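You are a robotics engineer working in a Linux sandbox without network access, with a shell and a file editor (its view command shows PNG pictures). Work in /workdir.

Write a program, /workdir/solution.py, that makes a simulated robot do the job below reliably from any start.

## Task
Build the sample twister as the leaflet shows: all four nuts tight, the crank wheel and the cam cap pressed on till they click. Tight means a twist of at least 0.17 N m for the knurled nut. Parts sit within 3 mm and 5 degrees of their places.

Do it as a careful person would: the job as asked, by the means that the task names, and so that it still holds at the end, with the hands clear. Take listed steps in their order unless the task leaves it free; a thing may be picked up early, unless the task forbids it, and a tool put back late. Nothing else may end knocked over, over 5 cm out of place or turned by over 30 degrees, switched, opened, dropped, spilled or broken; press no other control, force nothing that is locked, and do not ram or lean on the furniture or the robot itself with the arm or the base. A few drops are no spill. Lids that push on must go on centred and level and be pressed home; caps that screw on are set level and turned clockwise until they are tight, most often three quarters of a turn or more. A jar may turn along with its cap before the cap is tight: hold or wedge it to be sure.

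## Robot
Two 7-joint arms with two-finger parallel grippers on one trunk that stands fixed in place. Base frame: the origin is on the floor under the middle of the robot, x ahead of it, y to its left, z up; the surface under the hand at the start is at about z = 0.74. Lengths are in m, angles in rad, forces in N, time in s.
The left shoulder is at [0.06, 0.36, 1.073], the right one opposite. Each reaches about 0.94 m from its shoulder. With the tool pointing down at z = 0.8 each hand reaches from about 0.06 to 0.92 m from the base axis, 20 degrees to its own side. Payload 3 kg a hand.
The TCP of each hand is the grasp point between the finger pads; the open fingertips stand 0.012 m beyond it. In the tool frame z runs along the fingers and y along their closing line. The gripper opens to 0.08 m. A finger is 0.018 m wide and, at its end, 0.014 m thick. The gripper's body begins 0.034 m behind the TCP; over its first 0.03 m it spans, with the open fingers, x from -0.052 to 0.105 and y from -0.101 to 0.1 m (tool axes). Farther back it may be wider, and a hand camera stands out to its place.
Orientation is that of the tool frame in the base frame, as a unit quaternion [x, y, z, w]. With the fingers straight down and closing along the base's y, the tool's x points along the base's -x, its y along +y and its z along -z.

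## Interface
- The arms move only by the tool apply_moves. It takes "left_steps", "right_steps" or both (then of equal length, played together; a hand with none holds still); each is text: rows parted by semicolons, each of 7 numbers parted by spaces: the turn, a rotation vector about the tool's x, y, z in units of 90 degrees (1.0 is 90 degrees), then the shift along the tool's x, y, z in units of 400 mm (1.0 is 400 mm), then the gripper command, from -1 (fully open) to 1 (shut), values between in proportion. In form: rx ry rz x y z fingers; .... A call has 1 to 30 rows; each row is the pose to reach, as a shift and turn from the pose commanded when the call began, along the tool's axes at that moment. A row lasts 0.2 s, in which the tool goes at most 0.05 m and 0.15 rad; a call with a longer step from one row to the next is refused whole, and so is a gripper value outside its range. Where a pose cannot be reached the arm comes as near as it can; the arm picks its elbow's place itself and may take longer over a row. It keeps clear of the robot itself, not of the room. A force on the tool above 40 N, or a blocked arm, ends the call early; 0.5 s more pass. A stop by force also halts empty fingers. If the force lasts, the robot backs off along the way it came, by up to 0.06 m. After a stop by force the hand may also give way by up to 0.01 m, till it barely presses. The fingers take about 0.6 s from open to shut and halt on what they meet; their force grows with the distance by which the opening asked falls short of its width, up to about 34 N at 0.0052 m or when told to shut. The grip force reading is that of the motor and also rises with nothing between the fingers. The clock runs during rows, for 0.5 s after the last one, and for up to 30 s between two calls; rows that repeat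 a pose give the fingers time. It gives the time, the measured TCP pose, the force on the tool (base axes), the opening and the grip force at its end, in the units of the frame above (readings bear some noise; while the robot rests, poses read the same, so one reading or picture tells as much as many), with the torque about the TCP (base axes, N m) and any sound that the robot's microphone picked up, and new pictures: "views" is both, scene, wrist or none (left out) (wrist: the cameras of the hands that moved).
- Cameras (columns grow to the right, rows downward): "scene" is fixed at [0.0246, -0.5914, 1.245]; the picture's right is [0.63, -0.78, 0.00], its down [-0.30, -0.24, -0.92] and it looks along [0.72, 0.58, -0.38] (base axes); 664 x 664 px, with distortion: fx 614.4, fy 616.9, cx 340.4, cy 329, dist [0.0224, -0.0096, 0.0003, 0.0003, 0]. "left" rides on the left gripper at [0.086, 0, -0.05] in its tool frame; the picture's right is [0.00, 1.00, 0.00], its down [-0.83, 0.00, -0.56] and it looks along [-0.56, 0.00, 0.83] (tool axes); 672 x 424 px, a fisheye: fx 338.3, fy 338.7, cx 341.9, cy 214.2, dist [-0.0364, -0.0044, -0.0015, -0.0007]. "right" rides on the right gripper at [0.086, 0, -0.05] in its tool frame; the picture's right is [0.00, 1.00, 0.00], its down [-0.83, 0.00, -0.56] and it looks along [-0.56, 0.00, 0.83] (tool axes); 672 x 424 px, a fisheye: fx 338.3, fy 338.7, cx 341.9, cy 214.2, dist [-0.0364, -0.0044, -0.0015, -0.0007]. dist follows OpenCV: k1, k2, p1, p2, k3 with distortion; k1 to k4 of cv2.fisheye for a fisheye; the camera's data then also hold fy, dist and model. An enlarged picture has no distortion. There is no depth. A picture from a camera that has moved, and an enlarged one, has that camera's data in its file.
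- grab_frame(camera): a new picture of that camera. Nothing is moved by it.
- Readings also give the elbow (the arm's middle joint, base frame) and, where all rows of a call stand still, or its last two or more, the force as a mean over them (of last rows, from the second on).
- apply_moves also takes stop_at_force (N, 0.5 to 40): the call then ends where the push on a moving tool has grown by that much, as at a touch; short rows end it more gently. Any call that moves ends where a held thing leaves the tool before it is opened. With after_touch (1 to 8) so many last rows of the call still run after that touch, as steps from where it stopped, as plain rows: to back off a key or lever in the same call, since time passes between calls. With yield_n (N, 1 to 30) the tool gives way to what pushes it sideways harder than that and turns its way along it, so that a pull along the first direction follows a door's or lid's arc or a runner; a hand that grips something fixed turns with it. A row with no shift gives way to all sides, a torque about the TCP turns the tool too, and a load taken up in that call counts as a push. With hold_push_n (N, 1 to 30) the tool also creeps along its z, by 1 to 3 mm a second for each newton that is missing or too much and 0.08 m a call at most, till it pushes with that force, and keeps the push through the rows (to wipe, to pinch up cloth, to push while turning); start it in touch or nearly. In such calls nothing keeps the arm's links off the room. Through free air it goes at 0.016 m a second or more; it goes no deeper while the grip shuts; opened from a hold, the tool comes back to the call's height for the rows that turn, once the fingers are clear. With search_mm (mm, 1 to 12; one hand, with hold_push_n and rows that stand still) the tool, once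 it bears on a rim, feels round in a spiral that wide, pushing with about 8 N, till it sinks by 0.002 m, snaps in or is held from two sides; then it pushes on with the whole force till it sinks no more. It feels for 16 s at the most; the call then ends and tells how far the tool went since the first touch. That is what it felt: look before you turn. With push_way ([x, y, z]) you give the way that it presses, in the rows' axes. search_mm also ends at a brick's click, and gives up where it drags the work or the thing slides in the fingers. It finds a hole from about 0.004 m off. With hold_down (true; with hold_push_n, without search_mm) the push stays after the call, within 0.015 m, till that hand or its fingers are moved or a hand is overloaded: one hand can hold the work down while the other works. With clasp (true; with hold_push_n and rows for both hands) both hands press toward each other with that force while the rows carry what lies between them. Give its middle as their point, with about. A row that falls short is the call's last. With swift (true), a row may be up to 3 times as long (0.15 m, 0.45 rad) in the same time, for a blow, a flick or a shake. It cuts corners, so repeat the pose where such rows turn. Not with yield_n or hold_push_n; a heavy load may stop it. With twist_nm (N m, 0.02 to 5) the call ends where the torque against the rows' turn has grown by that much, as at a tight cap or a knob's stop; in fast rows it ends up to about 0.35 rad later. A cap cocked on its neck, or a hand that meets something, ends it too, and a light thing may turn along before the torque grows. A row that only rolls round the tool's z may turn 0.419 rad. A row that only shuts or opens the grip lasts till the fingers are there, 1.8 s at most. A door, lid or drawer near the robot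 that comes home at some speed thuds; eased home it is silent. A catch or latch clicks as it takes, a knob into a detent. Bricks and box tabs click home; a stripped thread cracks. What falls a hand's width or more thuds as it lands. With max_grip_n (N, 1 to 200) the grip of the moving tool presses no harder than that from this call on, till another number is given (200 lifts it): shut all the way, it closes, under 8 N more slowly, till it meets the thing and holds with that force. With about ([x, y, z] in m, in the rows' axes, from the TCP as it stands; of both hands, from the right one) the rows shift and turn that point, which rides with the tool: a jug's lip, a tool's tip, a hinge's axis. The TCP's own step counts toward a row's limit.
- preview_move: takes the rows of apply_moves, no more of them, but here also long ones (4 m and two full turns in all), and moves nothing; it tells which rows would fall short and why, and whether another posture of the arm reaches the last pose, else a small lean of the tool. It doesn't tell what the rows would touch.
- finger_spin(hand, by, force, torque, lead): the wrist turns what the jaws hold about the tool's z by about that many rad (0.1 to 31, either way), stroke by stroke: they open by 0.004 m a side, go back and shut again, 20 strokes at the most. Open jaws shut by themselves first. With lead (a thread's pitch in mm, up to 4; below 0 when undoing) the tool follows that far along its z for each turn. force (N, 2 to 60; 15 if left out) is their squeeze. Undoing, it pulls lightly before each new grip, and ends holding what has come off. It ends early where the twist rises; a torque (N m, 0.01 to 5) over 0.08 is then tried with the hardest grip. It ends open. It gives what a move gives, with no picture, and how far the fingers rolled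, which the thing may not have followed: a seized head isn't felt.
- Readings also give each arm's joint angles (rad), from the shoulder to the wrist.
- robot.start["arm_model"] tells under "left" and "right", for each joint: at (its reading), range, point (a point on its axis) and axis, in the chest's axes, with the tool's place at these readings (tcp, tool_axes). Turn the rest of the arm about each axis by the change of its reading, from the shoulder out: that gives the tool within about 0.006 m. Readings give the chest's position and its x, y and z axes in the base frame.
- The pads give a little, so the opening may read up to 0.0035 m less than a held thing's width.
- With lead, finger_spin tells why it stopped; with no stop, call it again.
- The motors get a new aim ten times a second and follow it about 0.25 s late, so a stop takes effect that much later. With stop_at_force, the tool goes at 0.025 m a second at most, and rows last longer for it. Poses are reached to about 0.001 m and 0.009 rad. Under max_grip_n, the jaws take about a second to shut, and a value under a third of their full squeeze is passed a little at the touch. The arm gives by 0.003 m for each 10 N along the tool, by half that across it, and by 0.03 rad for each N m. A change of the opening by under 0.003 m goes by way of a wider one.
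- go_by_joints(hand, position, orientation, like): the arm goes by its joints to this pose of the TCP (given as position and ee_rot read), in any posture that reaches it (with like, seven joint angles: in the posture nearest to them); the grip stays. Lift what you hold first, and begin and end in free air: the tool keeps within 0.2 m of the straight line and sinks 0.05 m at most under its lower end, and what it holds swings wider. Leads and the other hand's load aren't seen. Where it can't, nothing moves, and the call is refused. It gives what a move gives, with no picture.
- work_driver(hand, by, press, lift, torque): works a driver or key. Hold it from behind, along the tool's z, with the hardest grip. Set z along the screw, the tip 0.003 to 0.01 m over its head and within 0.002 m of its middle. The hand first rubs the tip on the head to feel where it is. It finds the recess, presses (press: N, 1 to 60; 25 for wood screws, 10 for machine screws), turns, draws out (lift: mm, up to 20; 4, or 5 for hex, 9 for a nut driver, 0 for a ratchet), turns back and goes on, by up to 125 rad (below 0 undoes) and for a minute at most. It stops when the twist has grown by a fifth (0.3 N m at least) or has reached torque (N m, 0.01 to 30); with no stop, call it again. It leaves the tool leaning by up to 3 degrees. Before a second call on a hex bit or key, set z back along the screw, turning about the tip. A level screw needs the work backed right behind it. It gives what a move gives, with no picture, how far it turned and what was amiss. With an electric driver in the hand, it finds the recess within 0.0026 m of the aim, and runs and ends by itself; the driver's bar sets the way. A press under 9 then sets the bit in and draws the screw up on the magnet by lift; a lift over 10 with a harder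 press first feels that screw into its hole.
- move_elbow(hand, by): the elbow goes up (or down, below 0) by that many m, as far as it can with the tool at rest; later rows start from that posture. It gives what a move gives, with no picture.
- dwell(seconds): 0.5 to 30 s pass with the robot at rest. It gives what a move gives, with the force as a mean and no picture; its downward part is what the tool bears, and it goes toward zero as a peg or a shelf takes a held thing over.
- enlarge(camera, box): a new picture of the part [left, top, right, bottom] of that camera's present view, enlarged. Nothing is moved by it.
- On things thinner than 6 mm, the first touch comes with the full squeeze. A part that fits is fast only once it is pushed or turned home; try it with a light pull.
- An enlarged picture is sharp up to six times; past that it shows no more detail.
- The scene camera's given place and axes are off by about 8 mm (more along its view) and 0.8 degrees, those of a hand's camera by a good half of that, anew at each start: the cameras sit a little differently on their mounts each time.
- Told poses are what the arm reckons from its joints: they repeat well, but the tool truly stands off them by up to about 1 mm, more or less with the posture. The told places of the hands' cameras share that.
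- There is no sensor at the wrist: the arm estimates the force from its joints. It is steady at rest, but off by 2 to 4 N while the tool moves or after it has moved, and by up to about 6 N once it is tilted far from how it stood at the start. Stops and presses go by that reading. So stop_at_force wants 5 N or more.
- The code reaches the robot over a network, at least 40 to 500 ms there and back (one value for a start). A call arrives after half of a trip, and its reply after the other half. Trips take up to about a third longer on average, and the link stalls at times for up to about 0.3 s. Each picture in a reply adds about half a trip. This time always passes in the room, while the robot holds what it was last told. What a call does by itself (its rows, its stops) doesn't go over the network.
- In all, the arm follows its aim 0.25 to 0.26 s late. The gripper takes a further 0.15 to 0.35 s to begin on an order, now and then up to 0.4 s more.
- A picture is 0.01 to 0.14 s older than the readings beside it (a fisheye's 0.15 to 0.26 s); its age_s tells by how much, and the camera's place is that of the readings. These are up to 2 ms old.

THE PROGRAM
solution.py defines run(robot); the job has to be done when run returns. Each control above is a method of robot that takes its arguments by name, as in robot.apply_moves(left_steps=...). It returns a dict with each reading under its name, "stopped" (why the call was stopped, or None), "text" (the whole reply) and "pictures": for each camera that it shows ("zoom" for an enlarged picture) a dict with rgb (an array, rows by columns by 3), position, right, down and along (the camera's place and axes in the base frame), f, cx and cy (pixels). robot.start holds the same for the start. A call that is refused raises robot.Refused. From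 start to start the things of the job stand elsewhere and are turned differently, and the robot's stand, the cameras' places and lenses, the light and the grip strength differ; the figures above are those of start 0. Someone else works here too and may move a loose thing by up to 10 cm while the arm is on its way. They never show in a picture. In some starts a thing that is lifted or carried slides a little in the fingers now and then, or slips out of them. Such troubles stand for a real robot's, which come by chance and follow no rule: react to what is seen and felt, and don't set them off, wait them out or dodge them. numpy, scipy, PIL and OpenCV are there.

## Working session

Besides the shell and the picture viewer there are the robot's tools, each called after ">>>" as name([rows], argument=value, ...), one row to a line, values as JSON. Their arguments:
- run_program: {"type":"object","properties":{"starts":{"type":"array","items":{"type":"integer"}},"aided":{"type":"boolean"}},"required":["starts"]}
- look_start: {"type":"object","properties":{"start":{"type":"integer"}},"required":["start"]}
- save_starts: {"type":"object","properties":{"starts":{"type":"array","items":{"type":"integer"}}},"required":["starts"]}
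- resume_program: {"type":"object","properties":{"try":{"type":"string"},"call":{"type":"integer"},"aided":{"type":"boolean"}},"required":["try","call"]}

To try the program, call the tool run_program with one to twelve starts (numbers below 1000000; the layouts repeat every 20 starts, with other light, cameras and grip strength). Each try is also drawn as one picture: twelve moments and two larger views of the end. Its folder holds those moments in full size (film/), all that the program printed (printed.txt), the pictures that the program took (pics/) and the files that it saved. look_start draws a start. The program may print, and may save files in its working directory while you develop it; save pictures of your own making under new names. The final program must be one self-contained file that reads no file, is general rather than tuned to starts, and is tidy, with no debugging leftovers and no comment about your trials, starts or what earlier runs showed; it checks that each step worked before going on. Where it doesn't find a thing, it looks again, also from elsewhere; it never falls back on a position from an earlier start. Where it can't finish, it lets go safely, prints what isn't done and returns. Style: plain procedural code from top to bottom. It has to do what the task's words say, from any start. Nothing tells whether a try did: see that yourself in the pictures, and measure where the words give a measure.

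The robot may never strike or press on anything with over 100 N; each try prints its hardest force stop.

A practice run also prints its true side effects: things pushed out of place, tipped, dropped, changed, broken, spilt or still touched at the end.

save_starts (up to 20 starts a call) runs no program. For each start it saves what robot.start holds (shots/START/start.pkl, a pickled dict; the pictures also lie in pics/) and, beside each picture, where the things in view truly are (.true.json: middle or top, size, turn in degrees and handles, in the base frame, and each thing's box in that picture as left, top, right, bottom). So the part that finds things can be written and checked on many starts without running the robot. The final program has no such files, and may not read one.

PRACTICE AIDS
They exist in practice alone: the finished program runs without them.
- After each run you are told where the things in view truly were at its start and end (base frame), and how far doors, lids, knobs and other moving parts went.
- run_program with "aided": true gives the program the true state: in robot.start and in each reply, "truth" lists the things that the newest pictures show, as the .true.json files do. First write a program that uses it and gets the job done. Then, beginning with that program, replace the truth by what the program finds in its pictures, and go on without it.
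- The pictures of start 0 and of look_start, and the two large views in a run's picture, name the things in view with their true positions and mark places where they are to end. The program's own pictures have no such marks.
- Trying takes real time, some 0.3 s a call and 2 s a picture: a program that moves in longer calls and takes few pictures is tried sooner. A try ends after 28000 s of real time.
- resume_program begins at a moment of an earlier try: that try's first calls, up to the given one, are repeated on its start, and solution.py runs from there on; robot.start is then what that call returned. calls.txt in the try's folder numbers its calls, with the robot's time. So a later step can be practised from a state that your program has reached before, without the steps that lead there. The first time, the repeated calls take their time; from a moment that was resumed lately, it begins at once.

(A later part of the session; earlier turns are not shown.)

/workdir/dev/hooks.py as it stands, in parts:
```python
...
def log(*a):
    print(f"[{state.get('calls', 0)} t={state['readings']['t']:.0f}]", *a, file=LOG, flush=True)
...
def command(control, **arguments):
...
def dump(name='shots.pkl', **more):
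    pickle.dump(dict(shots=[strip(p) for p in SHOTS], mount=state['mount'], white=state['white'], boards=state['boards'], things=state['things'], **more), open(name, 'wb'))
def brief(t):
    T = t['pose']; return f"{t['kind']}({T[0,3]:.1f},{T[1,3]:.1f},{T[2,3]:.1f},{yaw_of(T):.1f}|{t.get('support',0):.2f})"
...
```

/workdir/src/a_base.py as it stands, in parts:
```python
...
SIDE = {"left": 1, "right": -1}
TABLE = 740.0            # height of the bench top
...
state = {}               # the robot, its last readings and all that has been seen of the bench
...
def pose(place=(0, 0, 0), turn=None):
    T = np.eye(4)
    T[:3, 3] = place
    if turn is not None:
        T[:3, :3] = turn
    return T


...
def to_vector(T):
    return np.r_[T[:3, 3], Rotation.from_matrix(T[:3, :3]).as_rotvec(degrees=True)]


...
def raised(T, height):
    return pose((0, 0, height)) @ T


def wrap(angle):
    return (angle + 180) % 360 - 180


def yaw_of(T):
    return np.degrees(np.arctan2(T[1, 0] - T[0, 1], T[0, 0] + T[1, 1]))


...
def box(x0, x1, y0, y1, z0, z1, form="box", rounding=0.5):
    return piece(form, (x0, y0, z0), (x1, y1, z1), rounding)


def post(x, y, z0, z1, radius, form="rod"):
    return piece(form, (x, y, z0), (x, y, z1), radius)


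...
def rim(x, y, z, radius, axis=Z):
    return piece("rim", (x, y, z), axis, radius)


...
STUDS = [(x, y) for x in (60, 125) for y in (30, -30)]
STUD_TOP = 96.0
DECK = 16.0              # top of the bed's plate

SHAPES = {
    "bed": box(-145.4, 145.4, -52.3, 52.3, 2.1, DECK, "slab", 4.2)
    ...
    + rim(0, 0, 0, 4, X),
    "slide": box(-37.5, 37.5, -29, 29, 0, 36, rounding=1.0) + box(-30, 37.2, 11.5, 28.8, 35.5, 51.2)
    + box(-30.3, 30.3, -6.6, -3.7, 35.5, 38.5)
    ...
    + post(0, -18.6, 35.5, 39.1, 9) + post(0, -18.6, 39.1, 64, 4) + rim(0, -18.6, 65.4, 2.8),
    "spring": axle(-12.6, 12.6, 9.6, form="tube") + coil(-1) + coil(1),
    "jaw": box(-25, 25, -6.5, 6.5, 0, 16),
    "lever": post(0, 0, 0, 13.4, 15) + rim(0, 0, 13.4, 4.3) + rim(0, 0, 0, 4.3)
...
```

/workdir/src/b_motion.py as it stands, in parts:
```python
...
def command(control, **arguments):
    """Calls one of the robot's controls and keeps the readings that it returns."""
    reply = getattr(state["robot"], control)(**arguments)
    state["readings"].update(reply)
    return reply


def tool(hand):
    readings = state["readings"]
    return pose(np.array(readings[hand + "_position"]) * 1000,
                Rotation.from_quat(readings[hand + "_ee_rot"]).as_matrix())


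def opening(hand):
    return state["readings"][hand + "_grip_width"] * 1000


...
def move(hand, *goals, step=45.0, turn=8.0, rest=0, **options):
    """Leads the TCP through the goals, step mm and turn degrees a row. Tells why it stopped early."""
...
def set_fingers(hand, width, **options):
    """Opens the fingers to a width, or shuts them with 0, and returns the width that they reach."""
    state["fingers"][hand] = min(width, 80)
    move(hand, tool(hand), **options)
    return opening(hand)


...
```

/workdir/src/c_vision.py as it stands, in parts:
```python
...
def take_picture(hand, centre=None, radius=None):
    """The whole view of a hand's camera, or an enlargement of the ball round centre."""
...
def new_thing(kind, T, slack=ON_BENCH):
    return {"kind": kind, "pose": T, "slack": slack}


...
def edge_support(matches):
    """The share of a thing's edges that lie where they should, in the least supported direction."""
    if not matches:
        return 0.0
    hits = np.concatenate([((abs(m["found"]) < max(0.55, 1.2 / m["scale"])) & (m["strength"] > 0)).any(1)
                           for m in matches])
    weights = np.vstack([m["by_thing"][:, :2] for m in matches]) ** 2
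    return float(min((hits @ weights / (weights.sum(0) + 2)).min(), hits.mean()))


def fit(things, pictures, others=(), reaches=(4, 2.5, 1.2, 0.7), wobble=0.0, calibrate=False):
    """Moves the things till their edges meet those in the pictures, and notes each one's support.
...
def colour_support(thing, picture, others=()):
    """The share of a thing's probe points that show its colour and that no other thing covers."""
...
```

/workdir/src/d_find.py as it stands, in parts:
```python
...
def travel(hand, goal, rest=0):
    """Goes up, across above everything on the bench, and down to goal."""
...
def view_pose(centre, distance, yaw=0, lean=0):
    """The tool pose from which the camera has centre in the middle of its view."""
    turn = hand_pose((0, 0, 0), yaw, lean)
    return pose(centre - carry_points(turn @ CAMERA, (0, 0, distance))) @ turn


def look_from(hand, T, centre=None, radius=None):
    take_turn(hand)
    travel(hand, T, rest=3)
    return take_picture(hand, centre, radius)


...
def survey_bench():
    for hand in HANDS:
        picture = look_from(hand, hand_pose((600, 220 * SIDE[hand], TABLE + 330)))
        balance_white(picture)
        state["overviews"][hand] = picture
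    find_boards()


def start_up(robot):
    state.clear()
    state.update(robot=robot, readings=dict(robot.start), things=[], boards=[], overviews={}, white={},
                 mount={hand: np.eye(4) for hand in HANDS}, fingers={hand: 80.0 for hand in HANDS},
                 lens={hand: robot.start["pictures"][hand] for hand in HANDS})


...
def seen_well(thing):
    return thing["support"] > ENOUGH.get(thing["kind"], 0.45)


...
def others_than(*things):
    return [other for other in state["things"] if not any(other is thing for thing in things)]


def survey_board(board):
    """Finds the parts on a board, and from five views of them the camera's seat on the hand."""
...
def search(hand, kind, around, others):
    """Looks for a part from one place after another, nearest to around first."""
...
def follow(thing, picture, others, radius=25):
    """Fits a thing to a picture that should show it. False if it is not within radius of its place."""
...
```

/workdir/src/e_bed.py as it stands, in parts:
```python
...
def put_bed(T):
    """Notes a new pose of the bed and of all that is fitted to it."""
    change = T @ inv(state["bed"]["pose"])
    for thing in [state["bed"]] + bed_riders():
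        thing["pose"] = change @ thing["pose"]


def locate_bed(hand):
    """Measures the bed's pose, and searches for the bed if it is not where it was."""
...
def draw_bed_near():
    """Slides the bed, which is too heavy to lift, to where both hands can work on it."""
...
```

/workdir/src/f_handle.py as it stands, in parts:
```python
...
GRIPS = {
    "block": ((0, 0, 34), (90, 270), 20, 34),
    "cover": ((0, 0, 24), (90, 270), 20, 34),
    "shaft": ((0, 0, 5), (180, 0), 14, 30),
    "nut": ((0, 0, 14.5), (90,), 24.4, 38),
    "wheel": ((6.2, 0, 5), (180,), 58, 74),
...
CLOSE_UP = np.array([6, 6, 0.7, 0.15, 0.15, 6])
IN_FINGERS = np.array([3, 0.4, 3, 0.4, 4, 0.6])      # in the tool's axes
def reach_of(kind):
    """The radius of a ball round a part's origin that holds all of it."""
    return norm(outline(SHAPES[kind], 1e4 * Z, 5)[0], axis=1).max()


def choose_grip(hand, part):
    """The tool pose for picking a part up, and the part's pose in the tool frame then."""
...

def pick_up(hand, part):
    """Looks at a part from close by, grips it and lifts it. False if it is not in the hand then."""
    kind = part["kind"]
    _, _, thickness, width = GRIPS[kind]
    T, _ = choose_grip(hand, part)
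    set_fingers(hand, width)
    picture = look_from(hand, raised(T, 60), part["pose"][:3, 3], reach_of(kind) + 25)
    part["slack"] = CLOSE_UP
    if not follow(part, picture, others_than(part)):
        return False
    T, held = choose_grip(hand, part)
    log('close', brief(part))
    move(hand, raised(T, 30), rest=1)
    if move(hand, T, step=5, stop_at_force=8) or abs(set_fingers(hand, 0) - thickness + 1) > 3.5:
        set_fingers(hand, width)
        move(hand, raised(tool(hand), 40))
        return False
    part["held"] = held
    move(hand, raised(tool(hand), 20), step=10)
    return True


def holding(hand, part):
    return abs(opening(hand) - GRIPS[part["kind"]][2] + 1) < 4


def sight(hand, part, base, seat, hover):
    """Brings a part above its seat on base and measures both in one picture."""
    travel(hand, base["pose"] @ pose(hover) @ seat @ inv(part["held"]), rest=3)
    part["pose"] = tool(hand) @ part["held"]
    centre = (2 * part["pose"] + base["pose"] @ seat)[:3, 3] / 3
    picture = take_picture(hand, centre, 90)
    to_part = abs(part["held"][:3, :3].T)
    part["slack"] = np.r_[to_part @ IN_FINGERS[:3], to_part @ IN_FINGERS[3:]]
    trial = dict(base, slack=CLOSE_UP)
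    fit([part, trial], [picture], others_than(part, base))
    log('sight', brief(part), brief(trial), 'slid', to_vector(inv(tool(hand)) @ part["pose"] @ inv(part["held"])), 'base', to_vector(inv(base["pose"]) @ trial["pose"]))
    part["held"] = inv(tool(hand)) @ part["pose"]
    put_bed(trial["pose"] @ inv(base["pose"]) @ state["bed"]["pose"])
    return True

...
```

```bash
cd /workdir && python3 - <<'E'
s=open('src/a_base.py').read()
a=s.index('    "slide": box(-37.5'); b=s.index('    "spring": axle')
s=s[:a]+'''    "slide": box(-37.5, 37.5, -29, 29, 0, 36, rounding=1.4) + box(-30, 36.6, 11.9, 29, 35.5, 51.8)
    + box(-30.3, 30.3, -6.6, -3.3, 35.5, 38.6, rounding=0.2)
    + box(-30.4, -25.8, -1.7, 11.9, 35.5, 40.6, rounding=0.2) + box(25.8, 30.4, -1.7, 11.9, 35.5, 40.6, rounding=0.2)
    + post(0, PIN, 35.5, 39.1, 9) + post(0, PIN, 39.1, 64, 4) + rim(0, PIN, 65.3, 2.8),
'''+s[b:]
s=s.replace('"jaw": box(-25, 25, -6.5, 6.5, 0, 16),','"jaw": box(-25, 25, -6.6, 6.6, 0, 15.8, rounding=1.3),')
s=s.replace("DECK = 16.0              # top of the bed's plate\n","DECK = 16.0              # top of the bed's plate\nPIN = -18.2              # y of the pin on the slide\n")
open('src/a_base.py','w').write(s)
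s=open('src/b_motion.py').read()
s=s.replace('''    state["readings"].update(reply)
''','''    state["readings"].update(reply)
    state["heard"] += reply.get("heard") or ""
''')
open('src/b_motion.py','w').write(s)
s=open('src/d_find.py').read()
s=s.replace('things=[], boards=[], overviews={}, white={},','heard="", things=[], boards=[], overviews={}, white={},')
open('src/d_find.py','w').write(s)
s=open('src/c_vision.py').read()
s=s.replace('''    weights = np.vstack([m["by_thing"][:, :2] for m in matches]) ** 2
''','''    if "held" in matches[0]["thing"]:
        return float(hits.sum() / (len(hits) + 2))
    weights = np.vstack([m["by_thing"][:, :2] for m in matches]) ** 2
''')
open('src/c_vision.py','w').write(s)

s=open('src/f_handle.py').read()
a=s.index('def pick_up(')
s=s[:a]+'''def pick_up(hand, part):
    """Looks at a part from close by, grips it and lifts it. False if it is not in the hand then."""
    kind = part["kind"]
    _, _, thickness, width = GRIPS[kind]
    T, _ = choose_grip(hand, part)
    if T is None:
        raise RuntimeError("no grip on the " + kind)
    set_fingers(hand, width)
    picture = look_from(hand, raised(T, 60), part["pose"][:3, 3], reach_of(kind) + 25)
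    part["slack"] = CLOSE_UP
    if not follow(part, picture, others_than(part)):
        return False
    T, held = choose_grip(hand, part)
    log('close', brief(part))
    move(hand, raised(T, 30), rest=1)
    if move(hand, T, step=5, stop_at_force=8) or abs(set_fingers(hand, 0) - thickness + 1) > 3.5:
        set_fingers(hand, width)
        move(hand, raised(tool(hand), 40))
        return False
    part["held"] = held
    move(hand, raised(tool(hand), 20), step=10)
    return holding(hand, part)


def holding(hand, part):
    return abs(opening(hand) - GRIPS[part["kind"]][2] + 1) < 4


def find_again(hand, part, around):
    part.pop("held", None)
    set_fingers(hand, 80)
    found = search(hand, part["kind"], around, others_than(part))
    if found is None:
        raise RuntimeError(f"a {part['kind']} is not to be found")
    log('found', brief(found))
    part.update(found)


def fetch(hand, part):
    for _ in range(5):
        if pick_up(hand, part):
            return
        log('pick failed')
        find_again(hand, part, part["pose"][:3, 3])
    raise RuntimeError(f"a {part['kind']} could not be picked up")


# ---------------------------------------------------------------- setting parts on their seats

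# For each part: how far from its seat it first meets something, how far from it the push ends,
# and where it is held, from its seat, for the camera to see both.
SEATING = {
    "block": (80, 8, (0, 0, 108)),
    "shaft": (15.5, 0.5, (0, 0, 45)),
    "cover": (36, 4.5, (0, 0, 62)),
    "nut": (14, 6, (0, 0, 28)),
    "wheel": (15, 0.5, (-35, 0, 80)),
    "slide": (11, 0, (20, 0, 45)),
    "spring": (51, 4, (0, 65, 62)),
    "jaw": (16, 0.5, (0, 0, 40)),
    "lever": (26, 0.5, (0, 0, 42)),
    "cap": (13, 0.5, (0, 0, 30)),
}


def sight(hand, part, base, seat):
    """Brings a part near its seat on base and measures both in one picture. False if it was lost."""
    for _ in range(3):
        travel(hand, base["pose"] @ pose(SEATING[part["kind"]][2]) @ seat @ inv(part["held"]), rest=3)
        if not holding(hand, part):
            return False
        part["pose"] = tool(hand) @ part["held"]
        picture = take_picture(hand, (2 * part["pose"] + base["pose"] @ seat)[:3, 3] / 3, 90)
        to_part = abs(part["held"][:3, :3].T)
        part["slack"] = np.r_[to_part @ IN_FINGERS[:3], to_part @ IN_FINGERS[3:]]
        trial = dict(base, slack=CLOSE_UP)
        fit([part, trial], [picture], others_than(part, base))
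        log('sight', brief(part), brief(trial), 'slid', to_vector(inv(tool(hand)) @ part["pose"] @ inv(part["held"])), 'base', to_vector(inv(base["pose"]) @ trial["pose"]))
        part["held"] = inv(tool(hand)) @ part["pose"]
        if seen_well(trial):
            put_bed(trial["pose"] @ inv(base["pose"]) @ state["bed"]["pose"])
            return True
        locate_bed(hand)
    raise RuntimeError("the bed is not to be seen")


def push_along(hand, way, distance):
    """Goes slowly along a way till it has gone the distance or sticks. Tells what is left."""
    start = tool(hand)[:3, 3]
    left = distance
    for _ in range(6):
        limit = 8 if distance - left < 8 else 12
        move(hand, pose(way * left) @ tool(hand), step=2, stop_at_force=limit)
        before, left = left, distance - (tool(hand)[:3, 3] - start) @ way
        if before - left < 0.7 or left < 1:
            break
    return left


def line_up(hand, T, way):
    """Comes to T along a way in ever shorter moves, each of which makes up for the last one's error."""
    for distance, step in ((11, 20), (4, 4), (0, 2)):
        move(hand, pose(-distance * way) @ T, step=step)


def way_on(part, goal):
    return -goal[:3, 0] if part["kind"] == "wheel" else -Z


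def slip_on(hand, part, goal):
    """Leads a part onto its seat. If it sticks on the way, draws it back and returns False."""
    entry, gap, _ = SEATING[part["kind"]]
    T, way = goal @ inv(part["held"]), way_on(part, goal)
    before = pose(-(entry + 14) * way) @ T
    move(hand, raised(before, max(0, tool(hand)[2, 3] - before[2, 3])))
    line_up(hand, pose(-(entry + 3) * way) @ T, way)
    log('off aim', to_vector(inv(pose(-(entry + 3) * way) @ T) @ tool(hand)))
    left = push_along(hand, way, (T - tool(hand))[:3, 3] @ way - gap)
    log('left', round(left, 1), 'off aim', to_vector(inv(pose(-gap * way) @ T) @ tool(hand)))
    if left > 2.5 and holding(hand, part):
        move(hand, pose(-(entry + 14 - gap - left) * way) @ tool(hand), step=10)
    return left <= 2.5 and holding(hand, part)


def let_go(hand, part):
    set_fingers(hand, GRIPS[part["kind"]][3])
    del part["held"]
    move(hand, raised(tool(hand), 60), step=20, rest=3)


def check_seat(hand, part, base, seat):
    """Whether a part that has just been let go is seen on its seat."""
    part.update(pose=base["pose"] @ seat, slack=np.array([2, 2, 3, 2, 2, 3.0]))
    if part["kind"] == "spring":
        travel(hand, view_pose(part["pose"][:3, 3], 170, yaw_of(base["pose"]) + 90), rest=3)
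    picture = take_picture(hand, part["pose"][:3, 3], 90)
    trial = dict(base, slack=CLOSE_UP)
    fit([part, trial], [picture], others_than(part, base))
    log('check', brief(part), brief(trial), to_vector(inv(trial["pose"] @ seat) @ part["pose"]), colour_support(part, picture))
    part["pose"] = base["pose"] @ inv(trial["pose"]) @ part["pose"]
    part["fitted"] = True
    return True


def press_home(hand, way):
    """Pushes ever harder till the click is heard."""
    for limit in (12, 15, 18, 22):
        if not state["heard"]:
            move(hand, pose(8 * way) @ tool(hand), step=1, stop_at_force=limit)
    return bool(state["heard"])


def tighten(hand):
    """Runs a nut down its thread till the twist has risen well over what is asked."""
    for _ in range(6):
        if command("finger_spin", hand=hand, by=31, force=22, torque=0.3, lead=1.0)["stopped"]:
            return True
    return False


def mount(hand, part, base, place):
    """Fetches a part and fits it at a place on base."""
    seat, kind = pose(place), part["kind"]
    log('=====', kind)
    for _ in range(6):
        if "held" not in part:
            fetch(hand, part)
        if sight(hand, part, base, seat):
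            state["heard"] = ""
            goal = base["pose"] @ seat
            if slip_on(hand, part, goal):
                if kind == "nut":
                    tighten(hand)
                if kind in ("wheel", "cap"):
                    log('click', press_home(hand, way_on(part, goal)))
                let_go(hand, part)
                check_seat(hand, part, base, seat)
                return
        if not holding(hand, part):
            log('LOST')
            find_again(hand, part, tool(hand)[:3, 3])
    raise RuntimeError(f"a {kind} does not go on")
'''
open('src/f_handle.py','w').write(s)
E
cat > src/g_build.py <<'E'


# ---------------------------------------------------------------- the leaflet's steps

STEPS = ([("right", "block", "bed", (x, 0, DECK)) for x in (60, 125)]
         + [("right", "shaft", "bed", (92.5, 0, 60))]
         + [("right", "cover", "bed", (x, 0, 60)) for x in (60, 125)]
         + [("right", "nut", "bed", (x, y, 82)) for x, y in STUDS]
         + [("right", "wheel", "bed", (154.8, 0, 60)),
            ("left", "slide", "bed", (-91.8, -11.1, DECK)),
            ("left", "spring", "bed", (-35.8, 0, 25.8)),
            ("left", "jaw", "slide", (0, 4.2, 36)),
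            ("left", "lever", "slide", (0, PIN, 39.1)),
            ("left", "cap", "slide", (0, PIN, 52.5))])


def next_part(hand, kind):
    """The loose part of a kind that lies nearest to the robot and to the bed."""
    loose = [t for t in state["things"] if t["kind"] == kind and not t.get("fitted")]
    if not loose:
        loose = [new_thing(kind, pose((740, 300 * SIDE[hand], TABLE)))]
        find_again(hand, loose[0], loose[0]["pose"][:3, 3])
        state["things"] += loose
    return min(loose, key=lambda t: t["pose"][0, 3] + SIDE[hand] * t["pose"][1, 3])


def prepare():
    survey_bench()
    for board in state["boards"]:
        if not survey_board(board):
            raise RuntimeError("the parts are not to be seen")
    state["bed"] = search("left", "bed", np.array([830, 40, TABLE]), state["things"])
    state["things"].append(state["bed"])
    draw_bed_near()


def build(steps):
    for hand, kind, base, place in steps:
        base = next(t for t in state["things"] if t["kind"] == base)
        mount(hand, next_part(hand, kind), base, place)
E
python3 - <<'E'
s=open('/workdir/dev/hooks.py').read()
s+='''
class Spy:
    """logs every truth entry that is new"""
    def __init__(self, robot): self._r = robot; self.start = robot.start; self.Refused = robot.Refused; self.seen = set(); self.quiet = True; self.note(robot.start)
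    def note(self, r):
        new = []
        for t in r.get('truth') or []:
            key = (t['name'], tuple(round(c * 1000) for c in t['centre']), t['yaw'], t['tilt'])
            if not any(k[0] == key[0] and norm(np.subtract(k[1], key[1])) < 2.5 and abs(wrap(k[2] - key[2])) < 3 and abs(k[3] - key[3]) < 2 for k in self.seen):
                self.seen.add(key); new.append(f"{t['name'].split()[-1]}{key[1]} y{t['yaw']:.0f} t{t['tilt']}")
        if new and 'readings' in state: log('TRUTH', '; '.join(new))
    def __getattr__(self, name):
        def call(**k):
            r = getattr(self._r, name)(**k)
            if r.get('pictures'): self.note(r)
            return r
        return call
'''
open('/workdir/dev/hooks.py','w').write(s)
E
cat > dev/common.py <<'E'
def fitted(kind):
    return [t for t in state['things'] if t['kind'] == kind and t.get('fitted')][0]
def run(robot):
    t0 = time.time()
    try:
        main(Spy(robot))
        print('done', end=' ')
    except Exception:
        log(traceback.format_exc())
        print(traceback.format_exc()[-200:])
    print(round(time.time() - t0), 's')
    dump()
E
cat > dev/exp.py <<'E'
def tighten(hand): return True
def main(robot):
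    start_up(robot)
    prepare()
    build(STEPS)
E
dev/build.sh dev/exp.py
```

```text
1330 solution.py
```

>>> run_program(starts=[1,2,3,4,5,6,7,8,9,10,11,12], aided=true)

```text
start 1: the program did not end by itself; ended at 398 s after 114 calls; force stops 1, the hardest at 40 N; side effects: none; picture: runs/018_start1/film.png
truly, at the start (base frame, m): twister bed middle [0.879, 0.026, 0.788], turned -69.0 degrees; bearing block middle [0.721, -0.185, 0.771], turned -90.0 degrees; bearing cover middle [0.828, -0.185, 0.76], turned -90.0 degrees; bearing block middle [0.721, -0.24, 0.771], turned -90.0 degrees; bearing cover middle [0.828, -0.24, 0.76], turned -90.0 degrees; twister shaft middle [0.631, -0.26, 0.764], turned 0.0 degrees; tailstock slide middle [0.656, 0.303, 0.781], turned -96.0 degrees; tailstock spring middle [0.659, 0.428, 0.759], turned 174.0 degrees; brass jaw middle [0.745, 0.294, 0.757], turned -96.0 degrees; cam lever middle [0.791, 0.405, 0.756], turned -96.0 degrees; knurled nut middle [0.846, -0.305, 0.757], turned -90.0 degrees; knurled nut middle [0.794, -0.305, 0.757], turned -90.0 degrees; knurled nut middle [0.846, -0.365, 0.757], turned -90.0 degrees; knurled nut middle [0.731, -0.305, 0.757], turned -90.0 degrees; red crank wheel middle [0.749, -0.383, 0.778], turned 180.0 degrees; black cam cap middle [0.82, 0.286, 0.757], turned -96.0 degrees
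truly, at the end (base frame, m): twister bed middle [0.646, 0.033, 0.788], turned -89.0 degrees; bearing block middle [0.647, -0.027, 0.778], turned -89.0 degrees; bearing cover middle [0.828, -0.185, 0.76], turned -90.0 degrees; bearing block middle [0.721, -0.24, 0.771], turned -90.0 degrees; bearing cover middle [0.828, -0.24, 0.76], turned -90.0 degrees; twister shaft middle [0.631, -0.26, 0.764], turned 0.0 degrees; tailstock slide middle [0.656, 0.303, 0.781], turned -96.0 degrees; tailstock spring middle [0.659, 0.428, 0.759], turned 174.0 degrees; brass jaw middle [0.745, 0.294, 0.757], turned -96.0 degrees; cam lever middle [0.791, 0.405, 0.756], turned -96.0 degrees; knurled nut middle [0.846, -0.305, 0.757], turned -90.0 degrees; knurled nut middle [0.794, -0.305, 0.757], turned -90.0 degrees; knurled nut middle [0.846, -0.365, 0.757], turned -90.0 degrees; knurled nut middle [0.731, -0.305, 0.757], turned -90.0 degrees; red crank wheel middle [0.749, -0.383, 0.778], turned 180.0 degrees; black cam cap middle [0.82, 0.286, 0.757], turned -96.0 degrees

start 2: the program did not end by itself; ended at 208 s after 65 calls; force stops 0; side effects: none; picture: runs/018_start2/film.png
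truly, at the start (base frame, m): twister bed middle [0.844, 0.057, 0.788], turned -91.0 degrees; bearing block middle [0.721, -0.185, 0.771], turned -90.0 degrees; bearing cover middle [0.828, -0.185, 0.76], turned -90.0 degrees; bearing block middle [0.721, -0.24, 0.771], turned -90.0 degrees; bearing cover middle [0.828, -0.24, 0.76], turned -90.0 degrees; twister shaft middle [0.631, -0.26, 0.764], turned 0.0 degrees; tailstock slide middle [0.668, 0.291, 0.781], turned -90.0 degrees; tailstock spring middle [0.658, 0.416, 0.759], turned -180.0 degrees; brass jaw middle [0.758, 0.292, 0.757], turned -90.0 degrees; cam lever middle [0.792, 0.407, 0.756], turned -90.0 degrees; knurled nut middle [0.846, -0.305, 0.757], turned -90.0 degrees; knurled nut middle [0.794, -0.305, 0.757], turned -90.0 degrees; knurled nut middle [0.846, -0.365, 0.757], turned -90.0 degrees; knurled nut middle [0.731, -0.305, 0.757], turned -90.0 degrees; red crank wheel middle [0.749, -0.383, 0.778], turned 180.0 degrees; black cam cap middle [0.833, 0.292, 0.757], turned -90.0 degrees
truly, at the end (base frame, m): twister bed middle [0.682, 0.043, 0.788], turned -80.0 degrees; bearing block middle [0.721, -0.185, 0.771], turned -90.0 degrees; bearing cover middle [0.828, -0.185, 0.76], turned -90.0 degrees; bearing block middle [0.721, -0.24, 0.771], turned -90.0 degrees; bearing cover middle [0.828, -0.24, 0.76], turned -90.0 degrees; twister shaft middle [0.631, -0.26, 0.764], turned 0.0 degrees; tailstock slide middle [0.668, 0.291, 0.781], turned -90.0 degrees; tailstock spring middle [0.658, 0.416, 0.759], turned -180.0 degrees; brass jaw middle [0.758, 0.292, 0.757], turned -90.0 degrees; cam lever middle [0.792, 0.407, 0.756], turned -90.0 degrees; knurled nut middle [0.846,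 -0.305, 0.757], turned -90.0 degrees; knurled nut middle [0.794, -0.305, 0.757], turned -90.0 degrees; knurled nut middle [0.846, -0.365, 0.757], turned -90.0 degrees; knurled nut middle [0.731, -0.305, 0.757], turned -90.0 degrees; red crank wheel middle [0.749, -0.383, 0.778], turned 180.0 degrees; black cam cap middle [0.833, 0.292, 0.757], turned -90.0 degrees

start 3: the program did not end by itself; ended at 140 s after 45 calls; force stops 0; side effects: none; picture: runs/018_start3/film.png
truly, at the start (base frame, m): twister bed middle [0.844, 0.041, 0.788], turned -102.0 degrees; bearing block middle [0.716, -0.184, 0.771], turned -87.0 degrees; bearing cover middle [0.823, -0.178, 0.76], turned -87.0 degrees; bearing block middle [0.719, -0.239, 0.771], turned -87.0 degrees; bearing cover middle [0.826, -0.233, 0.76], turned -87.0 degrees; twister shaft middle [0.63, -0.264, 0.764], turned 3.0 degrees; tailstock slide middle [0.661, 0.294, 0.781], turned -87.0 degrees; tailstock spring middle [0.645, 0.418, 0.759], turned -177.0 degrees; brass jaw middle [0.751, 0.298, 0.757], turned -87.0 degrees; cam lever middle [0.779, 0.415, 0.756], turned -87.0 degrees; knurled nut middle [0.848, -0.297, 0.757], turned -87.0 degrees; knurled nut middle [0.796, -0.3, 0.757], turned -87.0 degrees; knurled nut middle [0.851, -0.357, 0.757], turned -87.0 degrees; knurled nut middle [0.733, -0.303, 0.757], turned -87.0 degrees; red crank wheel middle [0.756, -0.38, 0.778], turned -177.0 degrees; black cam cap middle [0.826, 0.302, 0.757], turned -87.0 degrees
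truly, at the end (base frame, m): twister bed middle [0.716, 0.011, 0.788], turned -136.0 degrees; bearing block middle [0.716, -0.184, 0.771], turned -87.0 degrees; bearing cover middle [0.823, -0.178, 0.76], turned -87.0 degrees; bearing block middle [0.719, -0.239, 0.771], turned -87.0 degrees; bearing cover middle [0.826, -0.233, 0.76], turned -87.0 degrees; twister shaft middle [0.63, -0.264, 0.764], turned 3.0 degrees; tailstock slide middle [0.661, 0.294, 0.781], turned -87.0 degrees; tailstock spring middle [0.645, 0.418, 0.759], turned -177.0 degrees; brass jaw middle [0.751, 0.298, 0.757], turned -87.0 degrees; cam lever middle [0.779, 0.415, 0.756], turned -87.0 degrees; knurled nut middle [0.848, -0.297, 0.757], turned -87.0 degrees; knurled nut middle [0.796, -0.3, 0.757], turned -87.0 degrees; knurled nut middle [0.851, -0.357, 0.757], turned -87.0 degrees; knurled nut middle [0.733, -0.303, 0.757], turned -87.0 degrees; red crank wheel middle [0.756, -0.38, 0.778], turned -177.0 degrees; black cam cap middle [0.826, 0.302, 0.757], turned -87.0 degrees

start 4: the program did not end by itself; ended at 77 s after 33 calls; force stops 0; side effects: none; picture: runs/018_start4/film.png
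truly, at the start (base frame, m): twister bed middle [0.844, 0.067, 0.788], turned -94.0 degrees; bearing block middle [0.721, -0.185, 0.771], turned -90.0 degrees; bearing cover middle [0.828, -0.185, 0.76], turned -90.0 degrees; bearing block middle [0.721, -0.24, 0.771], turned -90.0 degrees; bearing cover middle [0.828, -0.24, 0.76], turned -90.0 degrees; twister shaft middle [0.631, -0.26, 0.764], turned 0.0 degrees; tailstock slide middle [0.656, 0.31, 0.781], turned -90.0 degrees; tailstock spring middle [0.647, 0.435, 0.759], turned 180.0 degrees; brass jaw middle [0.746, 0.31, 0.757], turned -90.0 degrees; cam lever middle [0.781, 0.425, 0.756], turned -90.0 degrees; knurled nut middle [0.846, -0.305, 0.757], turned -90.0 degrees; knurled nut middle [0.794, -0.305, 0.757], turned -90.0 degrees; knurled nut middle [0.846, -0.365, 0.757], turned -90.0 degrees; knurled nut middle [0.731, -0.305, 0.757], turned -90.0 degrees; red crank wheel middle [0.749, -0.383, 0.778], turned 180.0 degrees; black cam cap middle [0.821, 0.31, 0.757], turned -90.0 degrees
truly, at the end (base frame, m): twister bed middle [0.844, 0.067, 0.788], turned -94.0 degrees; bearing block middle [0.721, -0.185, 0.771], turned -90.0 degrees; bearing cover middle [0.828, -0.185, 0.76], turned -90.0 degrees; bearing block middle [0.721, -0.24, 0.771], turned -90.0 degrees; bearing cover middle [0.828, -0.24, 0.76], turned -90.0 degrees; twister shaft middle [0.631, -0.26, 0.764], turned 0.0 degrees; tailstock slide middle [0.656, 0.31, 0.781], turned -90.0 degrees; tailstock spring middle [0.647, 0.435, 0.759], turned 180.0 degrees; brass jaw middle [0.746, 0.31, 0.757], turned -90.0 degrees; cam lever middle [0.781, 0.425, 0.756], turned -90.0 degrees; knurled nut middle [0.846, -0.305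, 0.757], turned -90.0 degrees; knurled nut middle [0.794, -0.305, 0.757], turned -90.0 degrees; knurled nut middle [0.846, -0.365, 0.757], turned -90.0 degrees; knurled nut middle [0.731, -0.305, 0.757], turned -90.0 degrees; red crank wheel middle [0.749, -0.383, 0.778], turned 180.0 degrees; black cam cap middle [0.821, 0.31, 0.757], turned -90.0 degrees

start 5: the program did not end by itself; ended at 588 s after 238 calls; force stops 0; side effects: tw nut is still touched; picture: runs/018_start5/film.png
truly, at the start (base frame, m): twister bed middle [0.827, 0.038, 0.788], turned -101.0 degrees; bearing block middle [0.719, -0.179, 0.771], turned -93.0 degrees; bearing cover middle [0.825, -0.184, 0.76], turned -93.0 degrees; bearing block middle [0.716, -0.234, 0.771], turned -93.0 degrees; bearing cover middle [0.823, -0.239, 0.76], turned -93.0 degrees; twister shaft middle [0.625, -0.249, 0.764], turned -3.0 degrees; tailstock slide middle [0.655, 0.287, 0.781], turned -92.0 degrees; tailstock spring middle [0.649, 0.412, 0.759], turned 178.0 degrees; brass jaw middle [0.745, 0.284, 0.757], turned -92.0 degrees; cam lever middle [0.783, 0.398, 0.756], turned -92.0 degrees; knurled nut middle [0.837, -0.305, 0.757], turned -93.0 degrees; knurled nut middle [0.785, -0.302, 0.757], turned -93.0 degrees; knurled nut middle [0.834, -0.365, 0.757], turned -93.0 degrees; knurled nut middle [0.722, -0.299, 0.757], turned -93.0 degrees; red crank wheel middle [0.737, -0.378, 0.778], turned 177.0 degrees; black cam cap middle [0.82, 0.282, 0.757], turned -92.0 degrees
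truly, at the end (base frame, m): twister bed middle [0.652, 0.039, 0.788], turned -91.0 degrees; bearing block middle [0.651, -0.02, 0.778], turned -91.0 degrees; bearing cover middle [0.651, -0.02, 0.811], turned -91.0 degrees; bearing block middle [0.65, -0.086, 0.778], turned -91.0 degrees; bearing cover middle [0.65, -0.086, 0.811], turned -91.0 degrees; twister shaft middle [0.65, -0.046, 0.8], turned -1.0 degrees; tailstock slide middle [0.655, 0.287, 0.781], turned -92.0 degrees; tailstock spring middle [0.649, 0.412, 0.759], turned 178.0 degrees; brass jaw middle [0.745, 0.284, 0.757], turned -92.0 degrees; cam lever middle [0.783, 0.398, 0.756], turned -92.0 degrees; knurled nut middle [0.68, -0.086, 0.836], turned -115.0 degrees; knurled nut middle [0.621, -0.02, 0.836], turned -115.0 degrees; knurled nut middle [0.623, -0.084, 0.858], turned -98.0 degrees; knurled nut middle [0.681, -0.021, 0.836], turned -160.0 degrees; red crank wheel middle [0.737, -0.378, 0.778], turned 177.0 degrees; black cam cap middle [0.82, 0.282, 0.757], turned -92.0 degrees

start 6: the simulator could not run this start; take another

start 7: the program did not end by itself; ended at 131 s after 43 calls; force stops 0; side effects: none; picture: runs/018_start7/film.png
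truly, at the start (base frame, m): twister bed middle [0.863, 0.033, 0.788], turned -95.0 degrees; bearing block middle [0.716, -0.186, 0.771], turned -89.0 degrees; bearing cover middle [0.823, -0.184, 0.76], turned -89.0 degrees; bearing block middle [0.717, -0.241, 0.771], turned -89.0 degrees; bearing cover middle [0.824, -0.239, 0.76], turned -89.0 degrees; twister shaft middle [0.628, -0.263, 0.764], turned 1.0 degrees; tailstock slide middle [0.658, 0.283, 0.781], turned -87.0 degrees; tailstock spring middle [0.642, 0.407, 0.759], turned -177.0 degrees; brass jaw middle [0.748, 0.288, 0.757], turned -87.0 degrees; cam lever middle [0.776, 0.405, 0.756], turned -87.0 degrees; knurled nut middle [0.844, -0.304, 0.757], turned -89.0 degrees; knurled nut middle [0.792, -0.305, 0.757], turned -89.0 degrees; knurled nut middle [0.845, -0.364, 0.757], turned -89.0 degrees; knurled nut middle [0.729, -0.306, 0.757], turned -89.0 degrees; red crank wheel middle [0.749, -0.384, 0.778], turned -179.0 degrees; black cam cap middle [0.823, 0.292, 0.757], turned -87.0 degrees
truly, at the end (base frame, m): twister bed middle [0.821, 0.027, 0.788], turned -111.0 degrees; bearing block middle [0.716, -0.186, 0.771], turned -89.0 degrees; bearing cover middle [0.823, -0.184, 0.76], turned -89.0 degrees; bearing block middle [0.717, -0.241, 0.771], turned -89.0 degrees; bearing cover middle [0.824, -0.239, 0.76], turned -89.0 degrees; twister shaft middle [0.628, -0.263, 0.764], turned 1.0 degrees; tailstock slide middle [0.658, 0.283, 0.781], turned -87.0 degrees; tailstock spring middle [0.642, 0.407, 0.759], turned -177.0 degrees; brass jaw middle [0.748, 0.288, 0.757], turned -87.0 degrees; cam lever middle [0.776, 0.405, 0.756], turned -87.0 degrees; knurled nut middle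 [0.844, -0.304, 0.757], turned -89.0 degrees; knurled nut middle [0.792, -0.305, 0.757], turned -89.0 degrees; knurled nut middle [0.845, -0.364, 0.757], turned -89.0 degrees; knurled nut middle [0.729, -0.306, 0.757], turned -89.0 degrees; red crank wheel middle [0.749, -0.384, 0.778], turned -179.0 degrees; black cam cap middle [0.823, 0.292, 0.757], turned -87.0 degrees

start 8: the program ran to its end; ended at 793 s after 329 calls; force stops 0; side effects: none; picture: runs/018_start8/film.png
truly, at the start (base frame, m): twister bed middle [0.851, 0.035, 0.788], turned -103.0 degrees; bearing block middle [0.721, -0.185, 0.771], turned -90.0 degrees; bearing cover middle [0.828, -0.185, 0.76], turned -90.0 degrees; bearing block middle [0.721, -0.24, 0.771], turned -90.0 degrees; bearing cover middle [0.828, -0.24, 0.76], turned -90.0 degrees; twister shaft middle [0.631, -0.26, 0.764], turned 0.0 degrees; tailstock slide middle [0.662, 0.307, 0.781], turned -93.0 degrees; tailstock spring middle [0.659, 0.432, 0.759], turned 177.0 degrees; brass jaw middle [0.752, 0.303, 0.757], turned -93.0 degrees; cam lever middle [0.792, 0.416, 0.756], turned -93.0 degrees; knurled nut middle [0.846, -0.305, 0.757], turned -90.0 degrees; knurled nut middle [0.794, -0.305, 0.757], turned -90.0 degrees; knurled nut middle [0.846, -0.365, 0.757], turned -90.0 degrees; knurled nut middle [0.731, -0.305, 0.757], turned -90.0 degrees; red crank wheel middle [0.749, -0.383, 0.778], turned 180.0 degrees; black cam cap middle [0.827, 0.299, 0.757], turned -93.0 degrees
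truly, at the end (base frame, m): twister bed middle [0.648, 0.039, 0.788], turned -103.0 degrees; bearing block middle [0.634, -0.019, 0.778], turned -102.0 degrees; bearing cover middle [0.634, -0.019, 0.811], turned -102.0 degrees; bearing block middle [0.621, -0.083, 0.778], turned -102.0 degrees; bearing cover middle [0.621, -0.083, 0.811], turned -102.0 degrees; twister shaft middle [0.63, -0.043, 0.8], turned 168.0 degrees; tailstock slide middle [0.657, 0.132, 0.788], turned -102.0 degrees; tailstock spring middle [0.657, 0.075, 0.766], turned 167.0 degrees; brass jaw middle [0.66, 0.131, 0.8], turned -102.0 degrees; cam lever middle [0.614, 0.142, 0.802], turned -103.0 degrees; knurled nut middle [0.65, -0.089, 0.836], turned -102.0 degrees; knurled nut middle [0.605, -0.013, 0.836], turned -103.0 degrees; knurled nut middle [0.591, -0.076, 0.836], turned -125.0 degrees; knurled nut middle [0.664, -0.026, 0.836], turned -172.0 degrees; red crank wheel middle [0.61, -0.133, 0.8], turned 168.0 degrees; black cam cap middle [0.639, 0.136, 0.818], turned -76.0 degrees
done 1788 s

start 9: the program ran to its end; ended at 671 s after 324 calls; force stops 0; side effects: none; picture: runs/018_start9/film.png
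truly, at the start (base frame, m): twister bed middle [0.83, 0.039, 0.788], turned -89.0 degrees; bearing block middle [0.721, -0.185, 0.771], turned -90.0 degrees; bearing cover middle [0.828, -0.185, 0.76], turned -90.0 degrees; bearing block middle [0.721, -0.24, 0.771], turned -90.0 degrees; bearing cover middle [0.828, -0.24, 0.76], turned -90.0 degrees; twister shaft middle [0.631, -0.26, 0.764], turned 0.0 degrees; tailstock slide middle [0.673, 0.294, 0.781], turned -85.0 degrees; tailstock spring middle [0.653, 0.417, 0.759], turned -175.0 degrees; brass jaw middle [0.763, 0.301, 0.757], turned -85.0 degrees; cam lever middle [0.787, 0.419, 0.756], turned -85.0 degrees; knurled nut middle [0.846, -0.305, 0.757], turned -90.0 degrees; knurled nut middle [0.794, -0.305, 0.757], turned -90.0 degrees; knurled nut middle [0.846, -0.365, 0.757], turned -90.0 degrees; knurled nut middle [0.731, -0.305, 0.757], turned -90.0 degrees; red crank wheel middle [0.749, -0.383, 0.778], turned 180.0 degrees; black cam cap middle [0.837, 0.307, 0.757], turned -85.0 degrees
truly, at the end (base frame, m): twister bed middle [0.647, 0.049, 0.788], turned -91.0 degrees; bearing block middle [0.645, -0.011, 0.778], turned -91.0 degrees; bearing cover middle [0.645, -0.011, 0.811], turned -91.0 degrees; bearing block middle [0.644, -0.076, 0.778], turned -91.0 degrees; bearing cover middle [0.644, -0.076, 0.811], turned -91.0 degrees; twister shaft middle [0.645, -0.035, 0.8], turned -1.0 degrees; tailstock slide middle [0.637, 0.142, 0.788], turned -91.0 degrees; tailstock spring middle [0.647, 0.086, 0.766], turned 179.0 degrees; brass jaw middle [0.642, 0.141, 0.8], turned -91.0 degrees; cam lever middle [0.593, 0.143, 0.802], turned -92.0 degrees; knurled nut middle [0.674,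 -0.077, 0.836], turned -92.0 degrees; knurled nut middle [0.615, -0.01, 0.836], turned -91.0 degrees; knurled nut middle [0.614, -0.075, 0.836], turned -121.0 degrees; knurled nut middle [0.675, -0.012, 0.836], turned -69.0 degrees; red crank wheel middle [0.642, -0.127, 0.8], turned 178.0 degrees; black cam cap middle [0.619, 0.142, 0.818], turned -50.0 degrees
done 1702 s

start 10: the program did not end by itself; ended at 100 s after 44 calls; force stops 0; side effects: none; picture: runs/018_start10/film.png
truly, at the start (base frame, m): twister bed middle [0.85, 0.029, 0.788], turned -77.0 degrees; bearing block middle [0.712, -0.195, 0.771], turned -88.0 degrees; bearing cover middle [0.819, -0.191, 0.76], turned -88.0 degrees; bearing block middle [0.714, -0.25, 0.771], turned -88.0 degrees; bearing cover middle [0.821, -0.246, 0.76], turned -88.0 degrees; twister shaft middle [0.625, -0.273, 0.764], turned 2.0 degrees; tailstock slide middle [0.661, 0.299, 0.781], turned -91.0 degrees; tailstock spring middle [0.654, 0.424, 0.759], turned 179.0 degrees; brass jaw middle [0.751, 0.297, 0.757], turned -91.0 degrees; cam lever middle [0.788, 0.411, 0.756], turned -91.0 degrees; knurled nut middle [0.842, -0.31, 0.757], turned -88.0 degrees; knurled nut middle [0.79, -0.312, 0.757], turned -88.0 degrees; knurled nut middle [0.844, -0.37, 0.757], turned -88.0 degrees; knurled nut middle [0.727, -0.315, 0.757], turned -88.0 degrees; red crank wheel middle [0.748, -0.392, 0.778], turned -178.0 degrees; black cam cap middle [0.826, 0.295, 0.757], turned -91.0 degrees
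truly, at the end (base frame, m): twister bed middle [0.742, 0.043, 0.788], turned -54.0 degrees; bearing block middle [0.712, -0.195, 0.771], turned -88.0 degrees; bearing cover middle [0.819, -0.191, 0.76], turned -88.0 degrees; bearing block middle [0.714, -0.25, 0.771], turned -88.0 degrees; bearing cover middle [0.821, -0.246, 0.76], turned -88.0 degrees; twister shaft middle [0.625, -0.273, 0.764], turned 2.0 degrees; tailstock slide middle [0.661, 0.299, 0.781], turned -91.0 degrees; tailstock spring middle [0.654, 0.424, 0.759], turned 179.0 degrees; brass jaw middle [0.751, 0.297, 0.757], turned -91.0 degrees; cam lever middle [0.788, 0.411, 0.756], turned -91.0 degrees; knurled nut middle [0.842, -0.31, 0.757], turned -88.0 degrees; knurled nut middle [0.79, -0.312, 0.757], turned -88.0 degrees; knurled nut middle [0.844, -0.37, 0.757], turned -88.0 degrees; knurled nut middle [0.727, -0.315, 0.757], turned -88.0 degrees; red crank wheel middle [0.748, -0.392, 0.778], turned -178.0 degrees; black cam cap middle [0.826, 0.295, 0.757], turned -91.0 degrees

start 11: the simulator could not run this start; take another

start 12: the program did not end by itself; ended at 250 s after 83 calls; force stops 0; side effects: none; picture: runs/018_start12/film.png
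truly, at the start (base frame, m): twister bed middle [0.818, 0.041, 0.788], turned -79.0 degrees; bearing block middle [0.711, -0.175, 0.771], turned -90.0 degrees; bearing cover middle [0.818, -0.174, 0.76], turned -90.0 degrees; bearing block middle [0.712, -0.23, 0.771], turned -90.0 degrees; bearing cover middle [0.819, -0.229, 0.76], turned -90.0 degrees; twister shaft middle [0.622, -0.25, 0.764], turned 0.0 degrees; tailstock slide middle [0.654, 0.289, 0.781], turned -88.0 degrees; tailstock spring middle [0.642, 0.414, 0.759], turned -178.0 degrees; brass jaw middle [0.744, 0.292, 0.757], turned -88.0 degrees; cam lever middle [0.776, 0.408, 0.756], turned -88.0 degrees; knurled nut middle [0.837, -0.294, 0.757], turned -90.0 degrees; knurled nut middle [0.785, -0.294, 0.757], turned -90.0 degrees; knurled nut middle [0.838, -0.354, 0.757], turned -90.0 degrees; knurled nut middle [0.722, -0.295, 0.757], turned -90.0 degrees; red crank wheel middle [0.741, -0.372, 0.778], turned -180.0 degrees; black cam cap middle [0.819, 0.294, 0.757], turned -88.0 degrees
truly, at the end (base frame, m): twister bed middle [0.653, 0.038, 0.788], turned -93.0 degrees; bearing block middle [0.711, -0.175, 0.771], turned -90.0 degrees; bearing cover middle [0.818, -0.174, 0.76], turned -90.0 degrees; bearing block middle [0.712, -0.23, 0.771], turned -90.0 degrees; bearing cover middle [0.819, -0.229, 0.76], turned -90.0 degrees; twister shaft middle [0.622, -0.25, 0.764], turned 0.0 degrees; tailstock slide middle [0.654, 0.289, 0.781], turned -88.0 degrees; tailstock spring middle [0.642, 0.414, 0.759], turned -178.0 degrees; brass jaw middle [0.744, 0.292, 0.757], turned -88.0 degrees; cam lever middle [0.776, 0.408, 0.756], turned -88.0 degrees; knurled nut middle [0.837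, -0.294, 0.757], turned -90.0 degrees; knurled nut middle [0.785, -0.294, 0.757], turned -90.0 degrees; knurled nut middle [0.838, -0.354, 0.757], turned -90.0 degrees; knurled nut middle [0.722, -0.295, 0.757], turned -90.0 degrees; red crank wheel middle [0.741, -0.372, 0.778], turned -180.0 degrees; black cam cap middle [0.819, 0.294, 0.757], turned -88.0 degrees
```

```bash
cd /workdir; free -g; nproc; cat /sys/fs/cgroup/memory.max /sys/fs/cgroup/memory.peak /sys/fs/cgroup/cpu.max 2>/dev/null; cat /sys/fs/cgroup/memory.events 2>/dev/null; df -h /workdir | tail -1; du -sh runs; for k in 1 2 3 4 5 7 10 12; do echo "-- $k: $(tail -c 300 runs/018_start$k/printed.txt)"; ls -la --time-style=full-iso runs/018_start$k/log.txt | cut -c24-; tail -n 1 runs/018_start$k/log.txt | cut -c1-150; done
```

```text
               total        used        free      shared  buff/cache   available
Mem:               3           0           3           0           0           3
Swap:              0           0           0
2
/dev/vda        252G  2.9G   79G   4% /
1.4G	runs
-- 1: 
t 11073 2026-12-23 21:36:07.866125765 +0000 runs/018_start1/log.txt
[113 t=392] picture 25 right
-- 2: 
t 5920 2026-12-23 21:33:48.746119898 +0000 runs/018_start2/log.txt
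[64 t=204] picture 16 right
-- 3: 
t 3638 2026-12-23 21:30:45.534112170 +0000 runs/018_start3/log.txt
[45 t=139] picture 14 right
-- 4: 
t 2348 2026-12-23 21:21:12.410087997 +0000 runs/018_start4/log.txt
[33 t=76] picture 13 left
-- 5: 
t 27823 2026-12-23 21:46:57.742153176 +0000 runs/018_start5/log.txt
[237 t=587]      r [618.7 -85.  865.3] yaw=-1.4 F=[-0.6, -2.3, 0.6] M=[0.1, -0.11, -0.15] w=22.9 gf=34.8   
-- 7: 
t 3603 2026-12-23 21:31:10.930113241 +0000 runs/018_start7/log.txt
[43 t=131] picture 14 right
-- 10: 
t 3643 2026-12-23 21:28:41.634106944 +0000 runs/018_start10/log.txt
[44 t=99] picture 14 left
-- 12: 
t 7954 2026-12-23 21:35:07.346123213 +0000 runs/018_start12/log.txt
[83 t=250] picture 18 right
```

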